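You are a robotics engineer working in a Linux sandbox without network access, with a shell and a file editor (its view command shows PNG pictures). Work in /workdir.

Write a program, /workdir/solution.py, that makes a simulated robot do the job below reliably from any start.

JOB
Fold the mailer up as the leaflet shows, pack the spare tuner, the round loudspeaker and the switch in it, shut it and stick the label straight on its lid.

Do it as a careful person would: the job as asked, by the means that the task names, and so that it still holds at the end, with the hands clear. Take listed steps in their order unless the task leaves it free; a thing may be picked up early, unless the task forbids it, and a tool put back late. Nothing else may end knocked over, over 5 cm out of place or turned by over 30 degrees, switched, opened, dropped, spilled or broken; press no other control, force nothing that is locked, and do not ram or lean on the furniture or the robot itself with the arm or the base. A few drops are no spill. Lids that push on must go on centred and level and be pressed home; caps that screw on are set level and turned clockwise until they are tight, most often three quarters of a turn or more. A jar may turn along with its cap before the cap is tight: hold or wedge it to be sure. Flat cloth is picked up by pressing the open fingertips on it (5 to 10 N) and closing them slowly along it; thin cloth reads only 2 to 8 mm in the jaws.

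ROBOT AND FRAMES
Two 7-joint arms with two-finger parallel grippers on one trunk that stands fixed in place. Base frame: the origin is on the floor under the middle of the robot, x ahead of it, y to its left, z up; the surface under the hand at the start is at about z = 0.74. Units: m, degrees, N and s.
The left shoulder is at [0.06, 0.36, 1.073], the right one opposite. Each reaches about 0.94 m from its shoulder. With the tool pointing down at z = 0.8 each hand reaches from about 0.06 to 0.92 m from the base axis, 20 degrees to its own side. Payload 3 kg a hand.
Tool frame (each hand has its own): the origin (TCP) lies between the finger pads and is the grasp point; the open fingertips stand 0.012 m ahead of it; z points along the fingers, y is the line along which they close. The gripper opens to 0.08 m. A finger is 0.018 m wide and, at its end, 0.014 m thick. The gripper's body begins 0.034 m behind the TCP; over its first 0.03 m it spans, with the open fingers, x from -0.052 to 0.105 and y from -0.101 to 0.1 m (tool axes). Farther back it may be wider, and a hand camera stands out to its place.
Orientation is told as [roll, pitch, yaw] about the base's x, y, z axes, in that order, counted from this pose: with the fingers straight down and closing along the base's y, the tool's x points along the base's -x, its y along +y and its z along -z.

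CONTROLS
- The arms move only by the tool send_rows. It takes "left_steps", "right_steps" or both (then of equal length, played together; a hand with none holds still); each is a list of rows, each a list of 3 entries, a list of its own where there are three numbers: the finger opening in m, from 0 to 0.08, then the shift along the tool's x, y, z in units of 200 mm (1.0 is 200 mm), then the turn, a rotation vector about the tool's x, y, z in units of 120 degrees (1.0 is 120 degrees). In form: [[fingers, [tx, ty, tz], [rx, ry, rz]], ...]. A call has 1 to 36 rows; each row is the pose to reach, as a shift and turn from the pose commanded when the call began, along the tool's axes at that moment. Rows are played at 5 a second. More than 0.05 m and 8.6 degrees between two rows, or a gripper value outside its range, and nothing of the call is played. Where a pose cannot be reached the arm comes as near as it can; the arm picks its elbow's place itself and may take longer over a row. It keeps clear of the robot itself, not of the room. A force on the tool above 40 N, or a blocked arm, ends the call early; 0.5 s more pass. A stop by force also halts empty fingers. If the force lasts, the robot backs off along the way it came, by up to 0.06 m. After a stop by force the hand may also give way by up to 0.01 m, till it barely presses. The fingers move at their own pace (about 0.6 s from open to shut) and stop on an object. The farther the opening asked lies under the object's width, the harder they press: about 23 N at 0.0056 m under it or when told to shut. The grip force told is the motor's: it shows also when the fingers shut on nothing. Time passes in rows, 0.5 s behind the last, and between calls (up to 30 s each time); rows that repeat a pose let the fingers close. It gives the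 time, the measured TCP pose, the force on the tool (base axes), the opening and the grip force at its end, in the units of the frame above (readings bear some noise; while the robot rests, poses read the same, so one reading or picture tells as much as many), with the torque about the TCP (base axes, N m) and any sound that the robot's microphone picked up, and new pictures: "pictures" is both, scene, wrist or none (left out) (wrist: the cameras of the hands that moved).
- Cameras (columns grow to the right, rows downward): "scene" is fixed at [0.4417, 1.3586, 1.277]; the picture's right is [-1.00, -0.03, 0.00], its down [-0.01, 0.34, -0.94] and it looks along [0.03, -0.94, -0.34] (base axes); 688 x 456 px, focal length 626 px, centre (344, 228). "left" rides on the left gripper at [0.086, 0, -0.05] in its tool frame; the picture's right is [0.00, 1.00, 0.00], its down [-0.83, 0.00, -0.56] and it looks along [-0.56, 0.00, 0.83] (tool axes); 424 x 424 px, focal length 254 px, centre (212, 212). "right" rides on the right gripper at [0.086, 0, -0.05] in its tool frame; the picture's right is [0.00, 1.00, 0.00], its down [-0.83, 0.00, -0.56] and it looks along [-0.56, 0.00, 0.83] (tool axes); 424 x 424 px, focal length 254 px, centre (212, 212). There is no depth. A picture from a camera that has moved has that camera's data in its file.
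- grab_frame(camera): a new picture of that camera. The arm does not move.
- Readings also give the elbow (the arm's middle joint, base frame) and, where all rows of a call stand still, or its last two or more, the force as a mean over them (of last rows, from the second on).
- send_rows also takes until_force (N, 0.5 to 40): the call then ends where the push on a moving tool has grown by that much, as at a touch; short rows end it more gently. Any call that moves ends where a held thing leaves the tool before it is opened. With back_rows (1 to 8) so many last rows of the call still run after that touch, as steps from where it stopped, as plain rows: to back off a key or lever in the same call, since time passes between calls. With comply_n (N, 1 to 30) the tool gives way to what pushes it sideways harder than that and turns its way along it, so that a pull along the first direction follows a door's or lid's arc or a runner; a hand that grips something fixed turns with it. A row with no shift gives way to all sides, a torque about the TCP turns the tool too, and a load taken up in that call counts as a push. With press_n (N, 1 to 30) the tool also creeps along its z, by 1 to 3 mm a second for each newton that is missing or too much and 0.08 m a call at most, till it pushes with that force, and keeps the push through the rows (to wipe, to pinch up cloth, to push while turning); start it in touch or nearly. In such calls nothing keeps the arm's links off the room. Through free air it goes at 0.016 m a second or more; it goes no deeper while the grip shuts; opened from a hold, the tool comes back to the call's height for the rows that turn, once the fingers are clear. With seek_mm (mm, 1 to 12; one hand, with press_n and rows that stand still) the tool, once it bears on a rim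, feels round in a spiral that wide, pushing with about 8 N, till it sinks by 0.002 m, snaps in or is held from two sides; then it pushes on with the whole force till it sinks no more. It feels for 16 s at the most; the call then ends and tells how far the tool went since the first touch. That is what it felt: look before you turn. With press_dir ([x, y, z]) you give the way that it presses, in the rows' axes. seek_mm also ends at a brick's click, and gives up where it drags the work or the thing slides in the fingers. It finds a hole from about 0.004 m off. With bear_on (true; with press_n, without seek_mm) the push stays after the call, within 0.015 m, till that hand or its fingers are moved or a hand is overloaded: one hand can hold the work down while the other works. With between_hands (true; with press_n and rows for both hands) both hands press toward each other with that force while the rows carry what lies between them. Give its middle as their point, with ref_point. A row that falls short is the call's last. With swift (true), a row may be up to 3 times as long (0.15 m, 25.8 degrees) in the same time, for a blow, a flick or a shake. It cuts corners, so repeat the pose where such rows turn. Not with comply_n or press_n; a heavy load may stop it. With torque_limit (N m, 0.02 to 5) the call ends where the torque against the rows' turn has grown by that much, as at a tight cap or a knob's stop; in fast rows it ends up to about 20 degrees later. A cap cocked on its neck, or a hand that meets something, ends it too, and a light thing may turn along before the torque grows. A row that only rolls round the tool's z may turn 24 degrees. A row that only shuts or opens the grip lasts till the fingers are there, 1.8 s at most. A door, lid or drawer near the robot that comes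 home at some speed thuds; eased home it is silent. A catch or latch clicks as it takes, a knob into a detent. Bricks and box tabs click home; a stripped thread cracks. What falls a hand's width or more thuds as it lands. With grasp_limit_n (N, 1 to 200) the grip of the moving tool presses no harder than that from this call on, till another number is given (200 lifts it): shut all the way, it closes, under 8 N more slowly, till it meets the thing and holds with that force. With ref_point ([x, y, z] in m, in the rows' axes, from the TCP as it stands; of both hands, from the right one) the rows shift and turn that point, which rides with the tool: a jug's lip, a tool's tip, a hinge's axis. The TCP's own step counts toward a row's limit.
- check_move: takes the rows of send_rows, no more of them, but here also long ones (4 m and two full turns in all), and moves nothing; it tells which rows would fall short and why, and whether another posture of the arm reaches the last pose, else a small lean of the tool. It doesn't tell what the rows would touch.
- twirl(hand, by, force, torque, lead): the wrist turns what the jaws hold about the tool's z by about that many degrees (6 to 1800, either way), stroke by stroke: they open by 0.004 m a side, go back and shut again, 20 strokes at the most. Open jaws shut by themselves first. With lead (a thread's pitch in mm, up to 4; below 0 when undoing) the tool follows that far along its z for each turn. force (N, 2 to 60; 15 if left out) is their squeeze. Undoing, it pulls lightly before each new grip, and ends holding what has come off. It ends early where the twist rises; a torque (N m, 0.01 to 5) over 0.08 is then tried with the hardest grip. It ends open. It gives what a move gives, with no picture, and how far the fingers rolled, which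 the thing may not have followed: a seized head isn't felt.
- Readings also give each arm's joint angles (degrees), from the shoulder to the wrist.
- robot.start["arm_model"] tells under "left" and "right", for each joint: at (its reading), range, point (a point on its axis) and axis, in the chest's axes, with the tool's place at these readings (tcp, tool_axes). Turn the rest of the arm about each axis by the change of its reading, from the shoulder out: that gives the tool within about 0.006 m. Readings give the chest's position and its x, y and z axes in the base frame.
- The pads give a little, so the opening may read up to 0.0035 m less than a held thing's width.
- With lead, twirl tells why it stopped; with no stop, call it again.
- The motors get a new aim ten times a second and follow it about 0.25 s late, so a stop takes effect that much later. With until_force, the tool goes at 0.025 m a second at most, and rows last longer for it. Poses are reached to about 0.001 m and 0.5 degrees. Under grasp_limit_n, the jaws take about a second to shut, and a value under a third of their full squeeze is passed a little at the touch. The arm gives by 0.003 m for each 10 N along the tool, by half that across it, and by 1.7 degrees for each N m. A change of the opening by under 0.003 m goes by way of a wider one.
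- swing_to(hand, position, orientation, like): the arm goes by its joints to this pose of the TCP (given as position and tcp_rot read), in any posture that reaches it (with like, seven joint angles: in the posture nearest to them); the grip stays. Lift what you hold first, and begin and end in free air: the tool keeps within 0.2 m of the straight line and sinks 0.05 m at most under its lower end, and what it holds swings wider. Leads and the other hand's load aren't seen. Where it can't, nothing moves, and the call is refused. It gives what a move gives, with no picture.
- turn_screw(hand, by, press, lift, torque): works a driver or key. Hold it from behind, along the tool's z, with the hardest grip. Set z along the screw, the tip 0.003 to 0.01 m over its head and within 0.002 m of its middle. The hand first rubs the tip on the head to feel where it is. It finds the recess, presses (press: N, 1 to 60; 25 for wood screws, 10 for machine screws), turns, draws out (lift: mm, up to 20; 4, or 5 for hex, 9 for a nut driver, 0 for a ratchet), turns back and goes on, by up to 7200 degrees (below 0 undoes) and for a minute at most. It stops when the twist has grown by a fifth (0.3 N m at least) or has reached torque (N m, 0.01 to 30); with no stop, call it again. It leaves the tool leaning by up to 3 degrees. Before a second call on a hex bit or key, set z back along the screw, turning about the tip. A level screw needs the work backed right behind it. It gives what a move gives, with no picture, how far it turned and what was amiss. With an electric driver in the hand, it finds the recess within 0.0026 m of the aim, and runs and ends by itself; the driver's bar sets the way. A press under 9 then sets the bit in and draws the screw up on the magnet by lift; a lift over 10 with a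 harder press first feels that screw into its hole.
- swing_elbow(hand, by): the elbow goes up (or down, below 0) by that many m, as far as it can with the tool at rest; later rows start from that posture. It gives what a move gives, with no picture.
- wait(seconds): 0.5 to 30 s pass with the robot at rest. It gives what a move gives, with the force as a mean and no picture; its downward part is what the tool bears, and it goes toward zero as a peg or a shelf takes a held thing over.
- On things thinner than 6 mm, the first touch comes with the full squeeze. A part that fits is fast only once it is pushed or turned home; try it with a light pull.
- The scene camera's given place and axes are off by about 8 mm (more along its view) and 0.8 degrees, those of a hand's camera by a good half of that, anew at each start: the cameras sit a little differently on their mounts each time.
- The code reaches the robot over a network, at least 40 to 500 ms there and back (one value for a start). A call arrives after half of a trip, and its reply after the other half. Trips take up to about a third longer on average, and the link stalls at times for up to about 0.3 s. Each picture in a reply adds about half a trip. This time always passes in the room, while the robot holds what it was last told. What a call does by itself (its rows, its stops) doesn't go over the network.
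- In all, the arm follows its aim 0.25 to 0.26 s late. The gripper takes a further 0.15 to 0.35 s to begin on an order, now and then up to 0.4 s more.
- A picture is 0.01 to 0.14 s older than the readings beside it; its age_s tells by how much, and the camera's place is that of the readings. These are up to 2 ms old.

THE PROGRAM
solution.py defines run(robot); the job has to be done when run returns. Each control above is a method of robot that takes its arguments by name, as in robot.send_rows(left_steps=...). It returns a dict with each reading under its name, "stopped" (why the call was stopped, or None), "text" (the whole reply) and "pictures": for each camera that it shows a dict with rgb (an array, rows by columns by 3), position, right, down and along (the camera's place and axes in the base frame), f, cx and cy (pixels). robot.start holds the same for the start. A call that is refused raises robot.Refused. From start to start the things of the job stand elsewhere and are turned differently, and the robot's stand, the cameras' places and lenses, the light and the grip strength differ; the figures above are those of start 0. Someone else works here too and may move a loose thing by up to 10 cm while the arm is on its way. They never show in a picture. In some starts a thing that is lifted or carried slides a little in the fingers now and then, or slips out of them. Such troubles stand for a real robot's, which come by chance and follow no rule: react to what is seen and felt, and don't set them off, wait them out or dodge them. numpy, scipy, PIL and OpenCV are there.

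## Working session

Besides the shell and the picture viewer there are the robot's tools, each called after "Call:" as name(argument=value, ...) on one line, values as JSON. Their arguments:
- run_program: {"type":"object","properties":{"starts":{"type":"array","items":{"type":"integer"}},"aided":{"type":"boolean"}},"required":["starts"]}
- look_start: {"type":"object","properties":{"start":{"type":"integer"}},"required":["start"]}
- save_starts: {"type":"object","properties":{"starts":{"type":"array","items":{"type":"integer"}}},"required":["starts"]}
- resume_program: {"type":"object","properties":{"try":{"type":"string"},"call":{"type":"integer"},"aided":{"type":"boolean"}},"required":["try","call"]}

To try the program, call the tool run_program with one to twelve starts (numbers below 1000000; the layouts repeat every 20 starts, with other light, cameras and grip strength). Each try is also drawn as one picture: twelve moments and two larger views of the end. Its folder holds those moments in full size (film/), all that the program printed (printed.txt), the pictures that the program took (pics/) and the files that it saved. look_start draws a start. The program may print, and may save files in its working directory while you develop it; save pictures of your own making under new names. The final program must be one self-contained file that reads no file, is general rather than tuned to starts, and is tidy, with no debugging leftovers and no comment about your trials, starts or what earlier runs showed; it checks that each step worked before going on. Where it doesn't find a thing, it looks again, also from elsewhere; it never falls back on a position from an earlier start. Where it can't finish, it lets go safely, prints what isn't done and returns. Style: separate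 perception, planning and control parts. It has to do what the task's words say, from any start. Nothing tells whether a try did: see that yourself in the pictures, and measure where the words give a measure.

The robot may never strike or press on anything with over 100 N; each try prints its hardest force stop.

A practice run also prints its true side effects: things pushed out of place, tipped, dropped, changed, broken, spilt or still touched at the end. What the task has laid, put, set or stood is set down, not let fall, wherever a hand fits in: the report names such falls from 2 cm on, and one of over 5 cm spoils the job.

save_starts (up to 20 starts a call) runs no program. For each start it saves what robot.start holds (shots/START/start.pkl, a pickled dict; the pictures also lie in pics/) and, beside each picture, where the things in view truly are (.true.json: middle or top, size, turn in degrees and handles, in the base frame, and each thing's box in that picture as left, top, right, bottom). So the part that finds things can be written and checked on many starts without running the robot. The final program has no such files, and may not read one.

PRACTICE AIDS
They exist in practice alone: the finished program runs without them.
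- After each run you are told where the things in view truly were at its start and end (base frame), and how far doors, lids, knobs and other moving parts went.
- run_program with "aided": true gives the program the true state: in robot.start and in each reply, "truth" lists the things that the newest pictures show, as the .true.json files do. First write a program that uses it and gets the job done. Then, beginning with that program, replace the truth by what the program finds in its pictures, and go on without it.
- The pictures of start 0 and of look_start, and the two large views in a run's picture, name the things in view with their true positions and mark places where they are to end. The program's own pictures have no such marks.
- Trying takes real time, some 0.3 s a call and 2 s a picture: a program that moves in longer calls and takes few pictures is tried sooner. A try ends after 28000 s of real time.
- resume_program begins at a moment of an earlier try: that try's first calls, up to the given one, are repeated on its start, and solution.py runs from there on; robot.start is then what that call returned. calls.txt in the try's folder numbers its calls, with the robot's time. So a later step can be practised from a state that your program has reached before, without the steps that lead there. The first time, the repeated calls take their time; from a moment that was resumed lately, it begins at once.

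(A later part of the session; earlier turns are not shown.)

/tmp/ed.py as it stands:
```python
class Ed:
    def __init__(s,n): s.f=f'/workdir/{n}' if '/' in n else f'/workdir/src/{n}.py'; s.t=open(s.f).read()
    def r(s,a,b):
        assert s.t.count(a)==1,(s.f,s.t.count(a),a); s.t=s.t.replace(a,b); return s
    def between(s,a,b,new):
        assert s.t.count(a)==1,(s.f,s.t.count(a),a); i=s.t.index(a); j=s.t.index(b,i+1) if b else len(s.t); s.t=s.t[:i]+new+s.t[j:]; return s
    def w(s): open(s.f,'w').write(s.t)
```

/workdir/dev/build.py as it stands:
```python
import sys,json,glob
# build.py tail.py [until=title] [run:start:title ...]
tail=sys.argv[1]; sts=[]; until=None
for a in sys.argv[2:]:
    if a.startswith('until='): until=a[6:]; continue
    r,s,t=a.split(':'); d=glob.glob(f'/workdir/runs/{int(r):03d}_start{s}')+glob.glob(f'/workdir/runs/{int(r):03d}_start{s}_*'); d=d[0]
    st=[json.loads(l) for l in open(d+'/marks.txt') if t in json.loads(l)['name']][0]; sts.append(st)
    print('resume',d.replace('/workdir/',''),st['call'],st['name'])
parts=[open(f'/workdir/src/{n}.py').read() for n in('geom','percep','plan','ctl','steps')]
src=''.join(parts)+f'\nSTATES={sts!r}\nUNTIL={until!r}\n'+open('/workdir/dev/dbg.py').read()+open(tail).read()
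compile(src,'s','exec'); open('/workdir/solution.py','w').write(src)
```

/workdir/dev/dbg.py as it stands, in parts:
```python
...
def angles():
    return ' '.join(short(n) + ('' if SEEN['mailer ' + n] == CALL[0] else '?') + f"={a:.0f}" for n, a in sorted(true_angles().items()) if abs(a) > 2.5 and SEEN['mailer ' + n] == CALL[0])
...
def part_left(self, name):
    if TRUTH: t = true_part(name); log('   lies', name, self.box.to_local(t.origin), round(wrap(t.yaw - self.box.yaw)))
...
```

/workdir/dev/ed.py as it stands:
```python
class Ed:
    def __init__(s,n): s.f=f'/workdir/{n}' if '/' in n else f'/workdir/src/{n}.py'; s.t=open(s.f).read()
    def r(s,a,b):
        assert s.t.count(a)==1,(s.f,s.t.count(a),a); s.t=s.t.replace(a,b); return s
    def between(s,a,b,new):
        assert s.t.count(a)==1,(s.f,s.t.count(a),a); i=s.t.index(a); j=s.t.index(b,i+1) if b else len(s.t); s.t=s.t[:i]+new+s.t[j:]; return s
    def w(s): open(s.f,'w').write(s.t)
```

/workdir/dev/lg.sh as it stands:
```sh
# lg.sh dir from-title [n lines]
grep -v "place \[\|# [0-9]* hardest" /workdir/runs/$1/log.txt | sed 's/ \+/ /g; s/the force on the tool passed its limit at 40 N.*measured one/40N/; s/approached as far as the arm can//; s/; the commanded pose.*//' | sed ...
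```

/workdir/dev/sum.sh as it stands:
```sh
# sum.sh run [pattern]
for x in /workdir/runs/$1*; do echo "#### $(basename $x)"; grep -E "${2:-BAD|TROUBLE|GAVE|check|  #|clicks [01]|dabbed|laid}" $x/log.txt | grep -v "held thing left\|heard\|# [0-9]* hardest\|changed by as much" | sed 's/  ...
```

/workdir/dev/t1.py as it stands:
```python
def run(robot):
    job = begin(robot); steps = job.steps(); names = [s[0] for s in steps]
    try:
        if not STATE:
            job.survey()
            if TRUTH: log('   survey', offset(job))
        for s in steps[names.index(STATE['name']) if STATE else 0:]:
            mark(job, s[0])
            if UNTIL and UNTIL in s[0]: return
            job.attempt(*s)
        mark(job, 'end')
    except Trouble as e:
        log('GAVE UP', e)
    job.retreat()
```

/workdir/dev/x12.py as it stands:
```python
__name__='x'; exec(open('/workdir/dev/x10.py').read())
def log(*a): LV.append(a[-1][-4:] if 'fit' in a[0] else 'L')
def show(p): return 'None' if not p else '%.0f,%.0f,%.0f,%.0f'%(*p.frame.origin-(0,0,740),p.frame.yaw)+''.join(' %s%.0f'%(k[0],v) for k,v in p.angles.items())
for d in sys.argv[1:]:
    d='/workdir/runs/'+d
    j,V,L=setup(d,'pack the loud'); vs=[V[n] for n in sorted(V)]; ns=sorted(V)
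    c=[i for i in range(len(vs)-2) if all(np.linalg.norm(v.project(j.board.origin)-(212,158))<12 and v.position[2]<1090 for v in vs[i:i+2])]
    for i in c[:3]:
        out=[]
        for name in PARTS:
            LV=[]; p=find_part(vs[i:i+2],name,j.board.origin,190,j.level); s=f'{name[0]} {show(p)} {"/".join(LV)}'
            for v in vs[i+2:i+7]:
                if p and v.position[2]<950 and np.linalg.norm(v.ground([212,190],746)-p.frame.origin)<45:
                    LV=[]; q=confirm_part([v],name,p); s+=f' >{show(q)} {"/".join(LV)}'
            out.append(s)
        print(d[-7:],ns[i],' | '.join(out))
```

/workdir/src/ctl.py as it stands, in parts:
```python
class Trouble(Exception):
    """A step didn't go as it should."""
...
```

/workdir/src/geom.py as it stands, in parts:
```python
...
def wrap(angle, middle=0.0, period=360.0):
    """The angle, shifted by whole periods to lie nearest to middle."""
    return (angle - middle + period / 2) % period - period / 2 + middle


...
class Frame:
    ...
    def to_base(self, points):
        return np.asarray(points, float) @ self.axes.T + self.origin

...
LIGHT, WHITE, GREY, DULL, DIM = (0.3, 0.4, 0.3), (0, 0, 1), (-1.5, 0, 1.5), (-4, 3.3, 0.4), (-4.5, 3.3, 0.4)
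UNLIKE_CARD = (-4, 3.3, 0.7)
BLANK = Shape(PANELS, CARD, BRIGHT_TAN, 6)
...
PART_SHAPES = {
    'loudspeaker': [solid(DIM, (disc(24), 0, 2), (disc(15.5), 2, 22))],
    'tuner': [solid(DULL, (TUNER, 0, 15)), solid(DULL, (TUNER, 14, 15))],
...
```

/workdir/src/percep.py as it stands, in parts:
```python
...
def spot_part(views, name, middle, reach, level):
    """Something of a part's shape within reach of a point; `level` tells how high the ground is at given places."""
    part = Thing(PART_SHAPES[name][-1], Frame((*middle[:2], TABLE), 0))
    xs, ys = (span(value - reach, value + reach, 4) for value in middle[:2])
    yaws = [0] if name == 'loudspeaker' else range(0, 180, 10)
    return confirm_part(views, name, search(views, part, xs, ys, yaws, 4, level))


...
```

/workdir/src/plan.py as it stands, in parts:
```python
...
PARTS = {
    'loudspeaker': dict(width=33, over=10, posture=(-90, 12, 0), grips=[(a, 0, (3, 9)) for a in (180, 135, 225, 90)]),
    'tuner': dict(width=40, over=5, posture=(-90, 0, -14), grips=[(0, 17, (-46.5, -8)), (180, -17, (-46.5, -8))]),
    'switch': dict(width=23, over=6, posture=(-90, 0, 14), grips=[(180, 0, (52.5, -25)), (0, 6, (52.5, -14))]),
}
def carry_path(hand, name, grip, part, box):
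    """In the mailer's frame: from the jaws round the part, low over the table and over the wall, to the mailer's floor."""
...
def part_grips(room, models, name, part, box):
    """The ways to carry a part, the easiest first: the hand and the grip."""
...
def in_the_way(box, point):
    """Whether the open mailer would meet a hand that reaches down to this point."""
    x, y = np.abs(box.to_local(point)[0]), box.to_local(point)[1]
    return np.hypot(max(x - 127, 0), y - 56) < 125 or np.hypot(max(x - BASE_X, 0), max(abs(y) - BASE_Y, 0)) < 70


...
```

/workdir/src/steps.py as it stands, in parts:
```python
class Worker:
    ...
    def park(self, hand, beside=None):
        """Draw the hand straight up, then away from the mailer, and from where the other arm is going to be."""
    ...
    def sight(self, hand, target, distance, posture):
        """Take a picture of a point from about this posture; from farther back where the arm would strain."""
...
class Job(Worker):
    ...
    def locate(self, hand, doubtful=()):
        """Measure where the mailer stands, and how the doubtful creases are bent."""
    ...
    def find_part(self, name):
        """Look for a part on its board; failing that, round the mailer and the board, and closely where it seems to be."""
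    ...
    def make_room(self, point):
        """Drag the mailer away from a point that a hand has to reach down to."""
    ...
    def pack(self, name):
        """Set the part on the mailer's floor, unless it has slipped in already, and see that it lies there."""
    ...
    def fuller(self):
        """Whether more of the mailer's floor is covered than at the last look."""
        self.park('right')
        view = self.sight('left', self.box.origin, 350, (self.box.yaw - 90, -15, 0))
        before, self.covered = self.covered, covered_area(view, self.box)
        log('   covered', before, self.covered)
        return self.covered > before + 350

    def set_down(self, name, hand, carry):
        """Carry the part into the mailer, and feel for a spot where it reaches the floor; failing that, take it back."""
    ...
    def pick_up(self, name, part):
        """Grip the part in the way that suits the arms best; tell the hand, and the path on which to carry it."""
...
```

```bash
cd /workdir && sed -i "s/'loudspeaker': \[solid(DIM, (disc(24), 0, 2), (disc(15.5), 2, 22))\],/'loudspeaker': [solid(GREY, (disc(16.3), 12, 22))],/" src/geom.py && python dev/x12.py 082_start14 082_start30 082_start15 082_start29 081_start25 076_start1 075_start8 074_start12 073_start6 | cut -d'|' -f1; sed -i 's/for i in c\[:3\]/for i in c[3:9]/' dev/x12.py; python dev/x12.py 082_start14 082_start30; sed -i 's/for i in c\[3:9\]/for i in c[:3]/' dev/x12.py
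```

```text
start14 434 l 554,298,6,1 0.74 >551,298,6,-4 0.86 
start14 438 l 552,298,6,-26 0.72 
start14 470 l 519,273,6,13 0.74 
start30 421 l 634,257,6,-27 l-7 r-5 p-9 0.54/0.75 >636,256,6,-34 l-7 r-5 p-9 0.86 
start30 425 l 632,258,6,-18 l-5 r-7 p-1 0.46/0.68 
start30 456 l 545,257,0,-9 l-6 r-2 p-6 0.66/0.74 >551,257,0,-18 l-6 r-2 p-6 0.74 
start15 418 l 625,422,6,4 0.71 >625,421,6,2 0.86 
start15 422 l 624,420,6,-31 l-1 r-4 p-1 0.60/0.75 
start15 455 l 598,511,6,-3 l8 r58 p27 0.43/0.68 
start29 433 l None 0.60/0.46 
start29 437 l 403,417,6,-13 l-8 r0 p-4 0.49/0.75 
start29 471 l None 0.32/0.49 
start25 400 l 677,293,6,5 l0 r1 p-3 0.54/0.86 >676,294,6,-5 l0 r1 p-3 0.80 
start25 404 l 674,293,6,-4 l-1 r-1 p3 0.63/0.75 
start25 428 l None 0.34/0.37 
_start1 397 l 577,372,6,-6 l-5 r-0 p8 0.60/0.62 >578,373,6,-18 l-5 r-0 p8 0.86 
_start1 401 l 579,372,6,-14 l-3 r-2 p2 0.57/0.74 
_start1 425 l None 0.31/0.43 
_start8 379 l 395,213,6,29 l0 r-17 p0 0.69/0.77 >397,216,6,75 l0 r-17 p0 0.71 
_start8 383 l 392,214,6,20 l-6 r-2 p-1 0.68/0.78 
_start8 406 l None 0.40/0.42 
start12 403 l 310,357,6,4 l-5 r-2 p-6 0.48/0.72 >312,359,6,-5 l-5 r-2 p-6 0.86 
start12 407 l 308,357,6,-16 l-2 r-2 p-1 0.57/0.72 
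start12 431 l None 0.35/0.38 
_start6 401 l 349,268,6,-15 l-3 r11 p-11 0.55/0.63 >349,267,6,-55 l-3 r11 p-11 0.86 
_start6 428 l None 0.28/0.38 
_start6 456 l 413,327,6,-4 l30 r57 p-52 0.31/0.57 >412,332,6,-14 l24 r55 p-49 0.66/0.71 
start14 520 l 519,272,6,-1 0.72 | t 506,234,6,143 0.75 | s 608,357,6,144 0.86/L
start14 589 l 520,270,6,16 l7 r-13 p-1 0.69/0.82 | t 506,234,6,143 0.75 | s 608,357,6,144 0.84/L
start14 639 l 520,273,6,7 0.71 | t 506,234,6,143 0.75 | s 608,356,6,143 0.84/L
start14 689 l 519,273,6,6 0.71 | t 506,234,6,143 0.74 | s 608,356,6,144 0.86/L
start30 511 l 543,256,0,2 l-6 r-3 p-0 0.62/0.66 | t 620,339,6,8 0.93 | s 634,180,6,7 0.90/L
start30 589 l 544,258,0,-9 0.71 | t 620,339,6,8 0.93 | s 634,180,6,6 0.93/L
start30 673 l 544,258,0,-4 0.74 | t 620,339,6,8 0.93 | s 634,180,6,7 0.91/L
start30 751 l 544,258,0,-25 0.82 >546,258,0,-35 0.86 | t 620,339,6,8 0.93 | s 634,180,6,7 0.91/L
```

```bash
cd /workdir && sed -i "s/'loudspeaker': \[solid(GREY, (disc(16.3), 12, 22))\],/'loudspeaker': [solid(DIM, (disc(24), 0, 2), (disc(15.5), 2, 22)), solid(YELLOW, (disc(24.5), 0, 2))],/; s/^UNLIKE_CARD = (-4, 3.3, 0.7)/UNLIKE_CARD, YELLOW = (-4, 3.3, 0.7), (-1.5, 2.5, -1)/" src/geom.py && python - <<'E'
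exec(open('/workdir/dev/ed.py').read())
Ed('dev/x12.py').r("for k,v in p.angles.items())","for k,v in p.angles.items())+'*'*(len(p.shape.panels)==1)").w()
E
python dev/x12.py 082_start14 082_start30 082_start15 082_start29 081_start25 076_start1 075_start8 074_start12 073_start6 | cut -d'|' -f1; sed -i 's/for i in c\[:3\]/for i in c[3:9]/' dev/x12.py; python dev/x12.py 082_start14 082_start30| cut -d'|' -f1; sed -i 's/for i in c\[3:9\]/for i in c[:3]/' dev/x12.py
```

```text
start14 434 l 554,298,6,-17 0.78 >553,298,6,-12 0.91 
start14 438 l 554,298,6,6 0.74 
start14 470 l 515,269,6,-13 l12 r-3 p-13* 0.65/0.78 
start30 421 l 631,260,6,13* 0.79 >631,260,6,5 0.74 
start30 425 l 631,260,6,-9* 0.71 
start30 456 l 547,258,0,9 l2 r-1 p-17* 0.70/0.85 >547,258,0,16 l6 r-1 p-8* 0.66/0.68 
start15 418 l 625,422,6,25 0.73 >625,422,6,30 0.91 
start15 422 l 625,422,6,2 0.73 
start15 455 l None 0.13/0.17 
start29 433 l 402,421,6,-5 0.73 >402,421,6,1 0.89 
start29 437 l 402,421,6,4 0.74 
start29 471 l None 0.26/0.27 
start25 400 l 676,294,6,2 l-4 r8 p4 0.69/0.81 >677,295,6,6 l-4 r8 p4 0.81 
start25 404 l 676,294,6,-7 0.71 
start25 428 l None 0.20/0.15 
_start1 397 l 579,372,6,6* 0.90 >578,372,6,10 0.83 
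_start1 401 l 578,373,6,-4 0.85 
_start1 425 l None 0.32/0.30 
_start8 379 l 392,219,6,10 0.73 >392,218,6,4 0.88 
_start8 383 l 392,218,6,5 0.75 
_start8 406 l None 0.19/0.17 
start12 403 l 308,359,6,4 0.84 >308,357,6,-6 0.72 
start12 407 l 308,359,6,5 l-2 r5 p2 0.67/0.71 
start12 431 l None 0.09/0.12 
_start6 401 l 345,267,6,-0 0.83 >345,268,6,1 l-2 r6 p-2 0.65/0.64 
_start6 428 l None 0.15/0.17 
_start6 456 l None 0.23/0.24 
start14 520 l 515,269,6,-10 l11 r-4 p-13* 0.64/0.78 
start14 589 l 515,269,6,7 l11 r-7 p-12* 0.63/0.77 
start14 639 l 515,268,6,4 l9 r-16 p19* 0.61/0.77 
start14 689 l 515,269,6,4 l13 r-7 p-11* 0.62/0.78 
start30 511 l 547,258,0,11 l2 r-2 p-17* 0.68/0.84 
start30 589 l 547,258,0,-1 l1 r3 p-16* 0.68/0.83 
start30 673 l 547,258,0,-10 l2 r4 p-17* 0.68/0.84 
start30 751 l 547,258,0,-6 l2 r3 p-16* 0.70/0.82 >547,258,0,1 l6 r-0 p-8* 0.66/0.68 
```

```bash
cd /workdir && python - <<'E'
exec(open('/workdir/dev/ed.py').read())
Ed('plan').r("    point = part.to_base((along, 0, over))\n    azimuth = wrap(part.yaw + facing,","    point = part.frame.to_base((along, 0, over + max(part.angles.get('lift', 0), 0)))\n    azimuth = wrap(part.frame.yaw + facing,"
).r("grips=[(a, 0, (3, 9))","grips=[(a, 0, (8, 9))").r("    low = 62 if side < 0 else 110\n","    low = max(62, pick[2] + 25) if side < 0 else 110\n").w()
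Ed('steps').between('    def find_part(self','    def make_room','''    def find_parts(self):
        """The loose parts on the board; failing that, one round the mailer or the board, seen from afar and from near."""
        def look(names, middle, reach, pitch):
            views = [self.sight('left', middle, 340, (azimuth, pitch, 0)) for azimuth in (180, 90)]
            return {name: part for name in names if (part := find_part(views, name, middle, reach, self.level))}

        parts = look(self.loose, self.board.origin, 190, -10)
        for place in (*self.box.to_base([(-240, -20, 0), (150, -20, 0), (-200, 180, 0), (0, 130, 0)]), self.board.origin):
            if parts:
                break
            with suppress(Trouble):
                view = self.sight('left', np.r_[min(place[0], 640), place[1:]], 470, (180, -12, 0))
                for name in self.loose:
                    if not parts and (hint := spot_part([view], name, place, 320, self.level)):
                        parts = look([name], hint.frame.origin, 24, -18)
        if not parts:
            raise Trouble('not to be seen: ' + ', '.join(self.loose))
        return parts

''').between('    def pack(self','    def fuller','''    def pack(self):
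        """Pack the part that is nearest to the mailer, so that it isn't carried over another, and see that it lies there."""
        self.park('right')
        if not (self.carried and self.fuller()):
            parts, gate = self.find_parts(), self.box.to_base((-255, -40, 0))
            names = sorted(parts, key=lambda name: np.linalg.norm(parts[name].frame.origin - gate))
            self.carried = names[len(self.failed_at) // 2 % len(names)]
            part = parts[self.carried]
            if in_the_way(self.box, part.frame.origin):
                self.make_room(part.frame.origin)
            self.set_down(self.carried, *self.pick_up(self.carried, part))
            self.part_left(self.carried)
            self.locate('left')
            if not self.fuller():
                raise Trouble(f'the {self.carried} is not seen in the mailer')
        self.loose.remove(self.carried)
        self.carried = None

''').r("        self.covered = 0.0","        self.loose, self.carried, self.covered = list(PARTS), None, 0.0"
).r("        steps += [('pack the ' + name, partial(self.pack, name), None, 'left') for name in PARTS]","        steps += [(f'pack the {which} part', self.pack, None, 'left') for which in ('first', 'second', 'third')]"
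).r("grips = part_grips(self.room, self.models, name, part.frame, self.box)","grips = part_grips(self.room, self.models, name, part, self.box)"
).r("carry_path(hand, name, grip, part.frame, self.box))) for","carry_path(hand, name, grip, part, self.box))) for"
).r("path = carry_path(hand, name, grip, part.frame, self.box)","path = carry_path(hand, name, grip, part, self.box)").w()
E
python dev/build.py dev/t1.py; sed -n '/def pick_up/,/def fold_wing/p' src/steps.py; for s in 14 29; do W=150 sh dev/lg.sh 082_start$s 'start the front' 30 | grep -v "posture\|split"; done
```

```text
    def pick_up(self, name, part):
        """Grip the part in the way that suits the arms best; tell the hand, and the path on which to carry it."""
        grips = part_grips(self.room, self.models, name, part, self.box)
        paths = [(hand, self.box.place(carry_path(hand, name, grip, part, self.box))) for hand, grip in grips]
        chosen = self.reach(paths)
        hand, grip = grips[chosen]
        self.go({hand: self.box.local(shifted(paths[chosen][1][0], z=90, grip=80))})
        part = confirm_part([self.picture(hand)], name, part)
        if not part:
            raise Trouble(f'the {name} has moved')
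        self.part_seen(name, part)
        path = carry_path(hand, name, grip, part, self.box)
        self.go({hand: shifted(path[0], z=40)})
        self.go({hand: path[0]}, speed=25, rest=1, until_force=6)
        self.shift(hand, grip=0, rest=3)
        self.report('held', hand)
        self.check_grip(hand, 16, 64, 'the ' + name)
        return hand, shifted(path, grip=0)

    def fold_wing(self, side):
== start the front crease call 29 clock 48.6
 lifter [(2.4, 'left', 4), (2.8, 'left', 6), (3.0, 'right', 7), (3.1, 'left', 2)]
[39] pressed l:[-8.9 30.9 16.9] F[-7. -4.4 23.2] g80.3 | d(-0.1,-0.6,-0.1) z-0 
 # 42 stopped in row 3 (right hand): 40N
 # 43 stopped in row 15 (right hand): 40N
[44] edge r:[40. -116.3 12.7] F[-0.1 -4.6 0.6] g0.0 | d(0.9,0.9,-0.2) z-0 
[45] edge r:[40.9 -114.7 12.7] F[2.3 -9.2 0. ] g0.0 | d(1.2,2.1,0.3) z-0 
[46] edge r:[40.9 -113.4 12.5] F[3.1 -13. 4.4] g0.0 | d(1.3,3.2,0.3) z-0 
 # 47 stopped in row 4 (left hand): 40N
[48] edge r:[40.2 -106.4 12.2] F[-0. -0.9 2.3] g0.0 | d(0.4,10.7,0.3) z-0 
[49] edge r:[40.1 -106.3 12.2] F[0.7 -7.1 2. ] g0.0 | d(0.4,10.7,0.3) z-0 
[50] edge r:[40.2 -105.9 12.3] F[2.9 -17.9 8.5] g0.0 | d(0.4,10.7,0.3) z-0 
[51] prised r:[39.6 -87. 49.9] F[-0.2 0.1 0.1] g0.0 | d(0.4,11.4,0.6) z-0 fw=12
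 # 55 stopped in row 3 (right hand): 40N
[56] edge r:[40.2 -105.3 12.8] F[-0.2 0.2 0.2] g0.0 | d(0.4,11.3,0.6) z-0 fw=12
 # 57 stopped in row 4 (right hand): 40N
[58] edge r:[40.2 -104.5 12.5] F[1. -6.5 2. ] g0.0 | d(-0.0,11.5,0.6) z-0 fw=11
 # 59 stopped in row 6 (right hand): 40N
[60] edge r:[39.7 -101.5 12.9] F[-0.5 -0.2 0. ] g0.0 | d(-0.6,18.1,1.0) z-0 fw=12
[61] edge r:[40.3 -98. 12.5] F[-0.3 0.1 0. ] g0.0 | d(-0.6,18.1,1.0) z-0 fw=11
[62] edge r:[40.1 -97.2 12.8] F[1.8 -10. 1.9] g0.0 | d(-0.6,18.1,1.0) z-0 fw=12
[63] edge r:[40.4 -96.8 12.5] F[0.5 -15.8 4.4] g0.0 | d(-0.6,18.4,1.0) z-0 fw=11
[64] edge r:[40.6 -96.5 12.3] F[0.6 -17.9 5.5] g0.0 | d(-0.7,18.9,1.4) z-0 fw=11
[65] prised r:[39.8 -80.2 46.3] F[0.2 -5.1 -1.5] g0.0 | d(-0.8,18.8,1.3) z-0 fw=48
[76] LOCATED 0.99 d(-0.2,-0.7,-0.1) fw=21/22
== raise the front wall call 76 clock 178.4
 lifter [(3.1, 'left', 4), (6.7, 'left', 2), (12.5, 'left', 1), (16.9, 'left', 0)]
[85] pressed l:[-8.2 132.9 16.1] F[-5.7 -4.9 21.8] g80.2 | d(1.5,0.9,0.0) z0 fw=21
[86] edge r:[39.8 -115.7 17.2] F[-0.1 -0.2 0.1] g0.0 | d(1.5,0.9,0.0) z0 fw=21
== start the front crease call 27 clock 35.1
 lifter [(2.4, 'left', 4), (2.5, 'left', 2), (2.7, 'left', 6), (2.9, 'left', 0)]
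[38] pressed l:[-10.2 30.8 17.1] F[-6.1 -4.4 25.8] g80.1 | d(0.8,0.2,0.3) z-0 
[41] edge r:[40.5 -116.5 12.6] F[0.4 -4.8 1.4] g0.0 | d(1.0,0.3,0.3) z-0 
[42] edge r:[41.5 -115.5 12.3] F[0.7 -9.7 1.9] g0.0 | d(1.4,1.4,0.5) z-0 
 # 43 stopped in row 5 (left hand): 40N
[44] edge r:[40. -109.9 12.5] F[3.1 -2.8 0.6] g0.0 | d(1.6,6.7,0.9) z-0 
[45] edge r:[40.1 -109.5 12.5] F[1.1 -12.1 2.5] g0.0 | d(1.7,6.9,1.0) z-0 
[46] edge r:[40.3 -108.4 12.4] F[4.1 -16.2 7.1] g0.0 | d(1.8,7.8,0.9) z-0 
[47] prised r:[39.8 -90. 51. ] F[-0.4 0. -0.3] g0.0 | d(2.2,8.7,1.3) z-0 fw=7
[51] edge r:[39.6 -108.1 12.6] F[-0.6 -1.8 0.5] g0.0 | d(2.4,8.3,1.2) z-0 fw=7
[52] edge r:[39.9 -107.6 12.6] F[-2.5 -8.2 0.5] g0.0 | d(2.5,8.6,1.2) z-0 fw=7
[53] edge r:[40.7 -106.3 13.2] F[1.6 -14.7 1.5] g0.0 | d(2.5,9.1,1.4) z-0 fw=7
[54] edge r:[41. -105.1 13.1] F[3.1 -16.6 1.6] g0.0 | d(2.8,10.6,1.8) z-0 fw=7
[55] prised r:[40.4 -87.7 49. ] F[0.8 -3.8 -2.9] g0.0 | d(2.6,10.6,1.7) z0 fw=49
[67] LOCATED 0.99 d(0.6,0.1,0.3) fw=21/23
== raise the front wall call 67 clock 126.7
 lifter [(2.3, 'left', 4), (2.4, 'left', 2), (3.1, 'left', 0), (8.6, 'right', 5)]
[76] pressed l:[-9.4 132.1 15.9] F[-3.6 -1.8 21.3] g80.0 | d(0.6,-0.1,0.3) z0 fw=21
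[77] edge r:[40.7 -113.9 16.2] F[0.2 -0.9 -0.1] g0.0 | d(0.6,-0.1,0.3) z0 fw=21
[78] edge r:[39.9 -113.3 17.4] F[1.3 -3.8 0.1] g0.0 | d(0.6,-0.1,0.3) z0 fw=22
 # 79 stopped in row 18 (left hand): 40N
[80] over r:[40.5 -27.2 41.8] F[-0.5 -2.1 4.2] g0.0 | d(0.4,11.2,1.3) z-0 fw=132
[93] LOCATED 0.89 d(0.5,-0.4,0.3) fw=76/78
== raise the back wall call 93 clock 210.8
```

Call:
run_program(starts=[14,30,18,19], aided=true)

```text
start 14: the program ran to its end; ended at 1980 s after 804 calls; force stops 4, the hardest at 40 N; side effects: none; picture: runs/083_start14/film.png
truly, at the start (base frame, m): mailer middle [0.49, -0.104, 0.741], turned -76.0 degrees; spare tuner middle [0.509, 0.231, 0.753], turned -127.0 degrees; mailer inside top [0.493, -0.103, 0.743], turned -76.0 degrees; round loudspeaker middle [0.553, 0.298, 0.757], turned 143.0 degrees; switch middle [0.6, 0.362, 0.755], turned 143.0 degrees; label middle [0.54, -0.46, 0.815], turned -65.0 degrees; order board middle [0.553, 0.298, 0.743], turned 143.0 degrees; mailer right wall top middle [0.528, -0.251, 0.741], turned to 0.0 degrees (shut 90.0, open 0.0); mailer right outer wall middle [0.52, -0.221, 0.741], turned to -0.0 degrees (shut 90.0, open 0.0); mailer right inner wall middle [0.535, -0.28, 0.741], turned to 0.0 degrees (shut 90.0, open 0.0); mailer right front ear middle [0.441, -0.234, 0.741], turned to -0.0 degrees (shut 90.0, open 0.0); mailer right back ear middle [0.595, -0.194, 0.741], turned to 0.0 degrees (shut 90.0, open 0.0); mailer front wall middle [0.411, -0.124, 0.741], turned to 0.0 degrees (shut 90.0, open 0.0); label feeder middle [0.585, -0.439, 0.777], turned -65.0 degrees; mailer back wall middle [0.568, -0.084, 0.741], turned to -0.0 degrees (shut 90.0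, open 0.0); mailer right lid wing middle [0.671, -0.163, 0.741], turned to 0.0 degrees (shut 90.0, open 0.0)
truly, at the end (base frame, m): label middle [0.494, 0.031, 0.796], turned -108.0 degrees; mailer lid middle [0.499, 0.043, 0.794], turned to 92.5 degrees (shut 90.0, open 0.0); mailer right wall top middle [0.469, -0.042, 0.796], turned to 90.9 degrees (shut 90.0, open 0.0); mailer left wall top middle [0.527, 0.129, 0.796], turned to 90.6 degrees (shut 90.0, open 0.0); mailer back wall middle [0.548, 0.026, 0.769], turned to 90.0 degrees (shut 90.0, open 0.0); mailer right lid wing middle [0.473, -0.033, 0.774], turned to 94.4 degrees (shut 90.0, open 0.0); mailer tuck flap middle [0.45, 0.06, 0.768], turned to 86.8 degrees (shut 90.0, open 0.0); mailer front wall middle [0.447, 0.061, 0.769], turned to 88.9 degrees (shut 90.0, open 0.0); mailer right inner wall middle [0.47, -0.038, 0.769], turned to 88.3 degrees (shut 90.0, open 0.0); mailer right outer wall middle [0.467, -0.045, 0.769], turned to 89.5 degrees (shut 90.0, open 0.0); mailer left inner wall middle [0.526, 0.125, 0.769], turned to 88.7 degrees (shut 90.0, open 0.0); mailer left outer wall middle [0.528, 0.132, 0.769], turned to 89.5 degrees (shut 90.0, open 0.0); mailer left front ear middle [0.498, 0.139, 0.768], turned to 89.4 degrees (shut 90.0, open 0.0); label feeder middle [0.584, -0.439, 0.777], turned -66.0 degrees; order board middle [0.553, 0.298, 0.743], turned 143.0 degrees; mailer leaflet middle [0.887, -0.053, 0.873], turned -93.0 degrees
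truly, parts that move: mailer right wall top turns from 90 (shut) to 0 (open) degrees: 0 at the start, 0 to 93.5 on the way, 90.9 at the end; mailer right outer wall turns from 90 (shut) to 0 (open) degrees: -0 at the start, -0 to 90.5 on the way, 89.5 at the end; mailer right inner wall turns from 90 (shut) to 0 (open) degrees: 0 at the start, 0 to 115.1 on the way, 88.3 at the end; mailer right front ear turns from 90 (shut) to 0 (open) degrees: -0 at the start, -8.3 to 163.5 on the way, 89.5 at the end; mailer right back ear turns from 90 (shut) to 0 (open) degrees: 0 at the start, -1.2 to 159.1 on the way, 89.5 at the end; mailer front wall turns from 90 (shut) to 0 (open) degrees: 0 at the start, 0 to 140.3 on the way, 88.9 at the end; mailer back wall turns from 90 (shut) to 0 (open) degrees: -0 at the start, -0.2 to 91.4 on the way, 90 at the end; mailer right lid wing turns from 90 (shut) to 0 (open) degrees: 0 at the start, 0 to 161 on the way, 94.4 at the end
raise the front wall: stopped in row 2 (left hand): the force on the tool passed its limit at 40 N (the readings are from after the stop); the commanded pose is now the measured one
pack the second part: the left hand does not hold the loudspeaker
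shut the lid: not as it should be: lid
shut the lid: the fingers missed the tuck flap

start 30: the program ran to its end; ended at 1359 s after 675 calls; force stops 0; side effects: none; picture: runs/083_start30/film.png
truly, at the start (base frame, m): mailer middle [0.482, -0.186, 0.741], turned -10.0 degrees; spare tuner middle [0.616, 0.338, 0.753], turned 98.0 degrees; mailer inside top [0.482, -0.182, 0.743], turned -10.0 degrees; round loudspeaker middle [0.631, 0.26, 0.757], turned 8.0 degrees; switch middle [0.643, 0.181, 0.755], turned 8.0 degrees; label middle [0.456, -0.449, 0.815], turned -76.0 degrees; label feeder middle [0.504, -0.437, 0.777], turned -76.0 degrees; mailer right front ear middle [0.578, -0.285, 0.741], turned to -0.0 degrees (shut 90.0, open 0.0); mailer front wall middle [0.467, -0.266, 0.741], turned to 0.0 degrees (shut 90.0, open 0.0); mailer right wall top middle [0.631, -0.214, 0.741], turned to 0.0 degrees (shut 90.0, open 0.0); mailer right outer wall middle [0.601, -0.208, 0.741], turned to -0.0 degrees (shut 90.0, open 0.0); mailer right inner wall middle [0.661, -0.219, 0.741], turned to 0.0 degrees (shut 90.0, open 0.0); order board middle [0.631, 0.26, 0.743], turned 8.0 degrees; mailer right back ear middle [0.607, -0.128, 0.741], turned to 0.0 degrees (shut 90.0, open 0.0); mailer left front ear middle [0.356, -0.244, 0.741], turned to -0.0 degrees (shut 90.0, open 0.0); mailer tuck flap middle [0.525, 0.046, 0.741], turned to -0.0 degrees (shut 90.0, open 0.0)
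truly, at the end (base frame, m): mailer middle [0.404, 0.06, 0.741], turned -70.0 degrees; spare tuner middle [0.38, 0.101, 0.75], turned 109.0 degrees; mailer inside top [0.408, 0.061, 0.743], turned -70.0 degrees; round loudspeaker middle [0.417, 0.058, 0.754], turned 40.0 degrees; switch middle [0.643, 0.181, 0.755], turned 8.0 degrees; label middle [0.456, -0.449, 0.815], turned -76.0 degrees; mailer tuck flap middle [0.459, 0.08, 0.924], turned to 1.0 degrees (shut 90.0, open 0.0); mailer left lid wing middle [0.422, 0.175, 0.849], turned to 0.2 degrees (shut 90.0, open 0.0); mailer lid middle [0.457, 0.08, 0.848], turned to 0.4 degrees (shut 90.0, open 0.0); mailer left wall top middle [0.373, 0.145, 0.796], turned to 92.6 degrees (shut 90.0, open 0.0); mailer right lid wing middle [0.492, -0.016, 0.849], turned to -0.0 degrees (shut 90.0, open 0.0); mailer left outer wall middle [0.372, 0.148, 0.769], turned to 89.5 degrees (shut 90.0, open 0.0); mailer back wall middle [0.455, 0.079, 0.769], turned to 88.0 degrees (shut 90.0, open 0.0); label feeder middle [0.504, -0.437, 0.777], turned -76.0 degrees; mailer right wall top middle [0.435, -0.025, 0.796], turned to 91.9 degrees (shut 90.0, open 0.0); mailer front wall middle [0.354, 0.042, 0.769], turned to 89.8 degrees (shut 90.0, open 0.0)
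truly, parts that move: mailer right front ear turns from 90 (shut) to 0 (open) degrees: -0 at the start, -0.9 to 163 on the way, 89.5 at the end; mailer front wall turns from 90 (shut) to 0 (open) degrees: 0 at the start, 0 to 141.7 on the way, 89.8 at the end; mailer right wall top turns from 90 (shut) to 0 (open) degrees: 0 at the start, 0 to 94 on the way, 91.9 at the end; mailer right outer wall turns from 90 (shut) to 0 (open) degrees: -0 at the start, -0 to 90.5 on the way, 89.5 at the end; mailer right inner wall turns from 90 (shut) to 0 (open) degrees: 0 at the start, 0 to 116.3 on the way, 87.4 at the end; mailer right back ear turns from 90 (shut) to 0 (open) degrees: 0 at the start, -1.3 to 159.8 on the way, 89.4 at the end; mailer left front ear turns from 90 (shut) to 0 (open) degrees: -0 at the start, -11.2 to 160.6 on the way, 89.5 at the end; mailer tuck flap turns from 90 (shut) to 0 (open) degrees: -0 at the start, -0 to 3.3 on the way, 1 at the end
pack the third part: no hand reaches it
pack the third part: no hand reaches it
pack the third part: no hand reaches it
pack the third part: no hand reaches it
pack the third part: no hand reaches it
pack the third part: no hand reaches it

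start 18: the program ran to its end; ended at 1828 s after 798 calls; force stops 6, the hardest at 40 N; side effects: none; picture: runs/083_start18/film.png
truly, at the start (base frame, m): mailer middle [0.438, 0.041, 0.741], turned -98.0 degrees; spare tuner middle [0.67, 0.503, 0.753], turned 65.0 degrees; mailer inside top [0.442, 0.041, 0.743], turned -98.0 degrees; round loudspeaker middle [0.641, 0.428, 0.757], turned -25.0 degrees; switch middle [0.608, 0.355, 0.755], turned -25.0 degrees; label middle [0.537, -0.276, 0.815], turned -89.0 degrees; mailer right back ear middle [0.501, -0.082, 0.741], turned to 0.0 degrees (shut 90.0, open 0.0); mailer right lid wing middle [0.584, -0.082, 0.741], turned to 0.0 degrees (shut 90.0, open 0.0); mailer right outer wall middle [0.422, -0.078, 0.741], turned to -0.0 degrees (shut 90.0, open 0.0); mailer right wall top middle [0.417, -0.109, 0.741], turned to 0.0 degrees (shut 90.0, open 0.0); mailer right inner wall middle [0.413, -0.139, 0.741], turned to 0.0 degrees (shut 90.0, open 0.0); mailer back wall middle [0.519, 0.03, 0.741], turned to -0.0 degrees (shut 90.0, open 0.0); mailer lid middle [0.597, 0.019, 0.741], turned to -0.0 degrees (shut 90.0, open 0.0); label feeder middle [0.587, -0.276, 0.777], turned -89.0 degrees; mailer right front ear middle [0.344, -0.06, 0.741], turned to -0.0 degrees (shut 90.0, open 0.0); mailer left inner wall middle [0.463, 0.222, 0.741], turned to 0.0 degrees (shut 90.0, open 0.0)
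truly, at the end (base frame, m): label middle [0.516, 0.027, 0.796], turned -89.0 degrees; mailer lid middle [0.518, 0.043, 0.794], turned to 91.7 degrees (shut 90.0, open 0.0); mailer right wall top middle [0.518, -0.048, 0.796], turned to 91.5 degrees (shut 90.0, open 0.0); mailer left wall top middle [0.515, 0.133, 0.796], turned to 91.9 degrees (shut 90.0, open 0.0); mailer back wall middle [0.57, 0.044, 0.769], turned to 90.8 degrees (shut 90.0, open 0.0); mailer right lid wing middle [0.519, -0.037, 0.774], turned to 96.6 degrees (shut 90.0, open 0.0); mailer front wall middle [0.463, 0.042, 0.769], turned to 89.0 degrees (shut 90.0, open 0.0); mailer tuck flap middle [0.466, 0.042, 0.768], turned to 87.7 degrees (shut 90.0, open 0.0); mailer right inner wall middle [0.518, -0.044, 0.769], turned to 87.7 degrees (shut 90.0, open 0.0); mailer right outer wall middle [0.518, -0.051, 0.769], turned to 89.5 degrees (shut 90.0, open 0.0); mailer right front ear middle [0.488, -0.048, 0.768], turned to 89.5 degrees (shut 90.0, open 0.0); mailer left inner wall middle [0.515, 0.129, 0.769], turned to 87.4 degrees (shut 90.0, open 0.0); mailer left outer wall middle [0.515, 0.136, 0.769], turned to 89.5 degrees (shut 90.0, open 0.0); label feeder middle [0.587, -0.276, 0.777], turned -89.0 degrees; mailer leaflet middle [0.856, 0.006, 0.873], turned -97.0 degrees
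truly, parts that move: mailer right back ear turns from 90 (shut) to 0 (open) degrees: 0 at the start, -1.2 to 158.4 on the way, 89.5 at the end; mailer right lid wing turns from 90 (shut) to 0 (open) degrees: 0 at the start, 0 to 163.5 on the way, 96.6 at the end; mailer right outer wall turns from 90 (shut) to 0 (open) degrees: -0 at the start, -0 to 90.5 on the way, 89.5 at the end; mailer right wall top turns from 90 (shut) to 0 (open) degrees: 0 at the start, -0.1 to 94 on the way, 91.5 at the end; mailer right inner wall turns from 90 (shut) to 0 (open) degrees: 0 at the start, 0 to 112.6 on the way, 87.7 at the end; mailer back wall turns from 90 (shut) to 0 (open) degrees: -0 at the start, -0.1 to 91.4 on the way, 90.8 at the end; mailer lid turns from 90 (shut) to 0 (open) degrees: -0 at the start, -3.1 to 91.8 on the way, 91.7 at the end; mailer right front ear turns from 90 (shut) to 0 (open) degrees: -0 at the start, -0.9 to 159.5 on the way, 89.5 at the end
raise the front wall: stopped in row 2 (right hand): the force on the tool passed its limit at 40 N (the readings are from after the stop); the commanded pose is now the measured one

start 19: the program ran to its end; ended at 1676 s after 795 calls; force stops 3, the hardest at 40 N; side effects: none; picture: runs/083_start19/film.png
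truly, at the start (base frame, m): mailer middle [0.451, -0.002, 0.741], turned -99.0 degrees; spare tuner middle [0.591, 0.322, 0.753], turned -76.0 degrees; mailer inside top [0.455, -0.002, 0.743], turned -99.0 degrees; round loudspeaker middle [0.567, 0.399, 0.757], turned -166.0 degrees; switch middle [0.547, 0.476, 0.755], turned -166.0 degrees; label middle [0.42, -0.33, 0.815], turned -113.0 degrees; mailer left inner wall middle [0.48, 0.178, 0.741], turned to 0.0 degrees (shut 90.0, open 0.0); order board middle [0.567, 0.399, 0.743], turned -166.0 degrees; mailer front wall middle [0.371, 0.012, 0.741], turned to 0.0 degrees (shut 90.0, open 0.0); mailer right front ear middle [0.354, -0.1, 0.741], turned to -0.0 degrees (shut 90.0, open 0.0); mailer right outer wall middle [0.431, -0.121, 0.741], turned to -0.0 degrees (shut 90.0, open 0.0); mailer right wall top middle [0.426, -0.151, 0.741], turned to 0.0 degrees (shut 90.0, open 0.0); mailer left wall top middle [0.476, 0.148, 0.741], turned to 0.0 degrees (shut 90.0, open 0.0); mailer left front ear middle [0.391, 0.123, 0.741], turned to -0.0 degrees (shut 90.0, open 0.0); mailer right back ear middle [0.511, -0.126, 0.741], turned to 0.0 degrees (shut 90.0, open 0.0); mailer back wall middle [0.531, -0.015, 0.741], turned to -0.0 degrees (shut 90.0, open 0.0)
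truly, at the end (base frame, m): label middle [0.566, -0.029, 0.796], turned -108.0 degrees; mailer lid middle [0.563, -0.014, 0.794], turned to 91.6 degrees (shut 90.0, open 0.0); mailer right wall top middle [0.531, -0.098, 0.796], turned to 91.5 degrees (shut 90.0, open 0.0); mailer left wall top middle [0.593, 0.071, 0.796], turned to 90.5 degrees (shut 90.0, open 0.0); mailer back wall middle [0.612, -0.032, 0.769], turned to 91.0 degrees (shut 90.0, open 0.0); mailer tuck flap middle [0.514, 0.004, 0.768], turned to 87.9 degrees (shut 90.0, open 0.0); mailer front wall middle [0.511, 0.005, 0.769], turned to 89.0 degrees (shut 90.0, open 0.0); mailer right inner wall middle [0.532, -0.095, 0.769], turned to 87.7 degrees (shut 90.0, open 0.0); mailer right outer wall middle [0.53, -0.102, 0.769], turned to 89.5 degrees (shut 90.0, open 0.0); mailer left inner wall middle [0.592, 0.068, 0.769], turned to 88.7 degrees (shut 90.0, open 0.0); mailer left outer wall middle [0.594, 0.074, 0.769], turned to 89.5 degrees (shut 90.0, open 0.0); mailer leaflet middle [0.824, 0.016, 0.873], turned -83.0 degrees; order board middle [0.567, 0.399, 0.743], turned -166.0 degrees; label feeder middle [0.465, -0.35, 0.777], turned -113.0 degrees
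truly, parts that move: mailer left inner wall turns from 90 (shut) to 0 (open) degrees: 0 at the start, -0.7 to 100.3 on the way, 88.7 at the end; mailer front wall turns from 90 (shut) to 0 (open) degrees: 0 at the start, 0 to 141.7 on the way, 89 at the end; mailer right front ear turns from 90 (shut) to 0 (open) degrees: -0 at the start, -0.9 to 162.4 on the way, 89.5 at the end; mailer right outer wall turns from 90 (shut) to 0 (open) degrees: -0 at the start, -0 to 90.5 on the way, 89.5 at the end; mailer right wall top turns from 90 (shut) to 0 (open) degrees: 0 at the start, 0 to 94.1 on the way, 91.5 at the end; mailer left wall top turns from 90 (shut) to 0 (open) degrees: 0 at the start, -0.6 to 99.1 on the way, 90.5 at the end; mailer left front ear turns from 90 (shut) to 0 (open) degrees: -0 at the start, -11.2 to 158.6 on the way, 89.5 at the end; mailer right back ear turns from 90 (shut) to 0 (open) degrees: 0 at the start, -1.2 to 161.4 on the way, 89.5 at the end
pack the third part: the left hand does not hold the switch
```

```bash
cd /workdir && ls runs | tail -1; N=22 W=110 sh dev/sum.sh 083 "BAD|TROUBLE|GAVE|check|reach|covered|down l|down r|lies|label at"
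```

```text
083_start30
#### 083_start14
TROUBLE stopped in row 2 (left hand): 40N [ 4.4 65.7 42.1 79.2 -40.6 56.3 -109.7] [ 24.8 15.3 2.7 151.1 -2.4 1
[394] down l:[-38.3 -23.1 24.9] F[-0.6 -0.7 1.6] g39.2 | d(-0.2,-0.7,-0.2) z-0 bw=88 fw=90 lbe=89 lfe=90 liw=8
 lies tuner [-41. 0.4 3. ] 89
 covered 0.0 2928
TROUBLE the left hand does not hold the loudspeaker [ -6.8 57.6 61.7 106.7 -76.1 57.7 94.3] [-11.5 -32.7 0.2 1
 covered 2928 2911
[467] down l:[10.3 7.9 31.7] F[-0.5 0.3 0.8] g33.1 | d(-0.3,-1.3,-0.2) z-0 bw=88 fw=90 lbe=89 liw=86 rbe=90 rf
 lies loudspeaker [10.3 9.8 3. ] -73
 covered 2911 4072
[504] down l:[49.6 -21.2 22.6] F[0.2 -1.1 0.9] g21.1 | d(-0.1,-1.5,-0.3) z-0 bw=88 fw=90 lfe=90 liw=87 rbe=90 
 lies switch [ 51.5 -23.9 3. ] -89
 covered 4072 5114
TROUBLE the fingers missed the tuck flap [ -4.5 -35.8 0.5 155. 0.4 61. -0.4] [ 79.8 20.1 -31.2 132.2 -22.2 24.
 label at [-2.5 -0.9 0. ] 0.8
 label at [-2.5 -0.8 0. ] 0.8
 label at [-2.1 2. 0. ] 0.8
#### 083_start18
TROUBLE stopped in row 2 (right hand): 40N [ 38.3 14.8 1.4 151.8 -1.5 13.3 -148.1] [ -0.9 55.7 39.3 97.4 -38.2
[404] down l:[46.6 -26.6 23.5] F[-0.4 0.3 -0.6] g21.0 | d(-1.0,0.4,-0.2) z-0 bw=88 fw=90 lfe=90 liw=86 rbe=90 
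 lies switch [ 50.6 -17.2 3. ] 89
 covered 0.0 2180
[440] down l:[7.1 6.4 27.9] F[-0.5 -0.3 -0.3] g32.9 | d(-0.9,0.4,-0.3) z-0 bw=88 fw=90 lbe=89 liw=86 low=90 rb
 lies loudspeaker [7.3 9.4 3. ] 52
 covered 2180 3594
[475] down l:[-41.3 -25. 26.6] F[0.1 -0.3 -0.5] g38.9 | d(-1.1,0.4,-0.3) z-0 bw=88 fw=90 lbe=89 lfe=90 liw=86 
 lies tuner [-45.3 -11.3 3. ] -90
 covered 3594 5066
 label at [ 0.2 -2.2 0. ] -0.5
 label at [ 0.2 -2.2 0. ] -0.5
 label at [ 1.9 -0.9 0. ] -0.5
#### 083_start19
[399] down l:[-40.4 -23.4 25.6] F[0.9 0.5 -0.7] g39.1 | d(0.4,0.1,0.1) z-0 bw=88 fw=90 lbe=89 lfe=90 liw=86 lo
 lies tuner [-44. -1.5 3. ] 90
 covered 0.0 2992
[434] down l:[8.1 8. 27.8] F[0.3 -0.3 -0.4] g33.0 | d(0.5,-0.1,-0.0) z-0 bw=88 fw=90 lbe=89 liw=86 low=90 rbe=
 lies loudspeaker [ 7.6 10.2 3. ] -76
 covered 2992 4103
TROUBLE the left hand does not hold the switch [ 29. 25.8 14.4 126.5 11.5 19.1 33.6] [ 3. -34.4 0.6 154. 0.3 6
 covered 4103 4112
[501] down l:[47.3 -25.2 24. ] F[0. 0.3 -0.3] g21.4 | d(0.2,-0.5,-0.1) z-0 bw=88 fw=90 lfe=90 liw=86 rbe=90 rf
 lies switch [ 50.3 -16.1 3. ] 91
 covered 4112 5161
 label at [ 1.2 -2.1 0. ] 0.1
 label at [ 1.2 -2.1 0. ] 0.1
 label at [-1.1 0.2 0. ] 0.3
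#### 083_start30
[388] down l:[6.5 7.6 29.4] F[1.1 0.1 -0.3] g32.8 | d(0.6,-0.2,0.0) z-0 bw=88 fw=90 lbe=90 liw=87 rbe=89 rfe=9
 lies loudspeaker [ 6.8 11.1 3. ] 110
 covered 0.0 1349
[423] down l:[-43. -22.7 26.2] F[-0.3 -0.2 -0.1] g39.3 | d(0.4,-0.0,0.1) z-0 bw=88 fw=90 lbe=90 lfe=90 liw=87 
 lies tuner [-48.6 -8.6 3. ] -91
 covered 1349 3941
 check right right hand would fall short: row 8, 9, 10, 11, 12, 13, 14 (row 8: the arm is stretched; short by 
 check right right hand would fall short: row 8, 9, 10, 11, 12, 13, 14 (row 8: the arm is stretched; short by 
 check right right hand would fall short: row 8, 9, 10, 11, 12, 13, 14 (row 8: the arm is stretched; short by 
 check right right hand would fall short: row 8, 9, 10, 11, 12, 13, 14 (row 8: the arm is stretched; short by 
 # 471 right hand out of reach, : row 1 (row 1: the arm is stretched; short by 0.008 m and 3.0 degrees)
 check left left hand would fall short: row 20 (row 20: joint 4 at its end (1 is at the shoulder); short by 0.
 check left left hand would fall short: row 22, 23, 24, 25, 26, 27, 28, 29, 30, 31 (row 22: joint 4, 7 at its 
TROUBLE no hand reaches it [ -38.7 24.6 62.3 108.1 -24.6 62.1 -139.5] [ 11.1 -34.2 0.3 154. 0.3 60.4 -0.3]
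 covered 3941 4050
 check right right hand would fall short: row 9, 10, 11, 12, 13, 14 (row 9: the arm is stretched; short by 0.0
 check right right hand would fall short: row 9, 10, 11, 12, 13, 14 (row 9: the arm is stretched; short by 0.0
 # 504 right hand out of reach, : row 1 (row 1: the arm is stretched; short by 0.025 m and 2.0 degrees)
 check right right hand would fall short: row 9, 10, 11, 12, 13, 14, 15 (row 9: the arm is stretched; short by
 check right right hand would fall short: row 9, 10, 11, 12, 13, 14, 15 (row 9: the arm is stretched; short by
 check left left hand would fall short: row 24, 25, 26, 27 (row 24: joint 1, 6 at its end (1 is at the shoulde
 check left left hand would fall short: row 22, 23, 24, 25, 26, 27, 28, 29, 30, 31 (row 22: joint 4, 7 at its 
```

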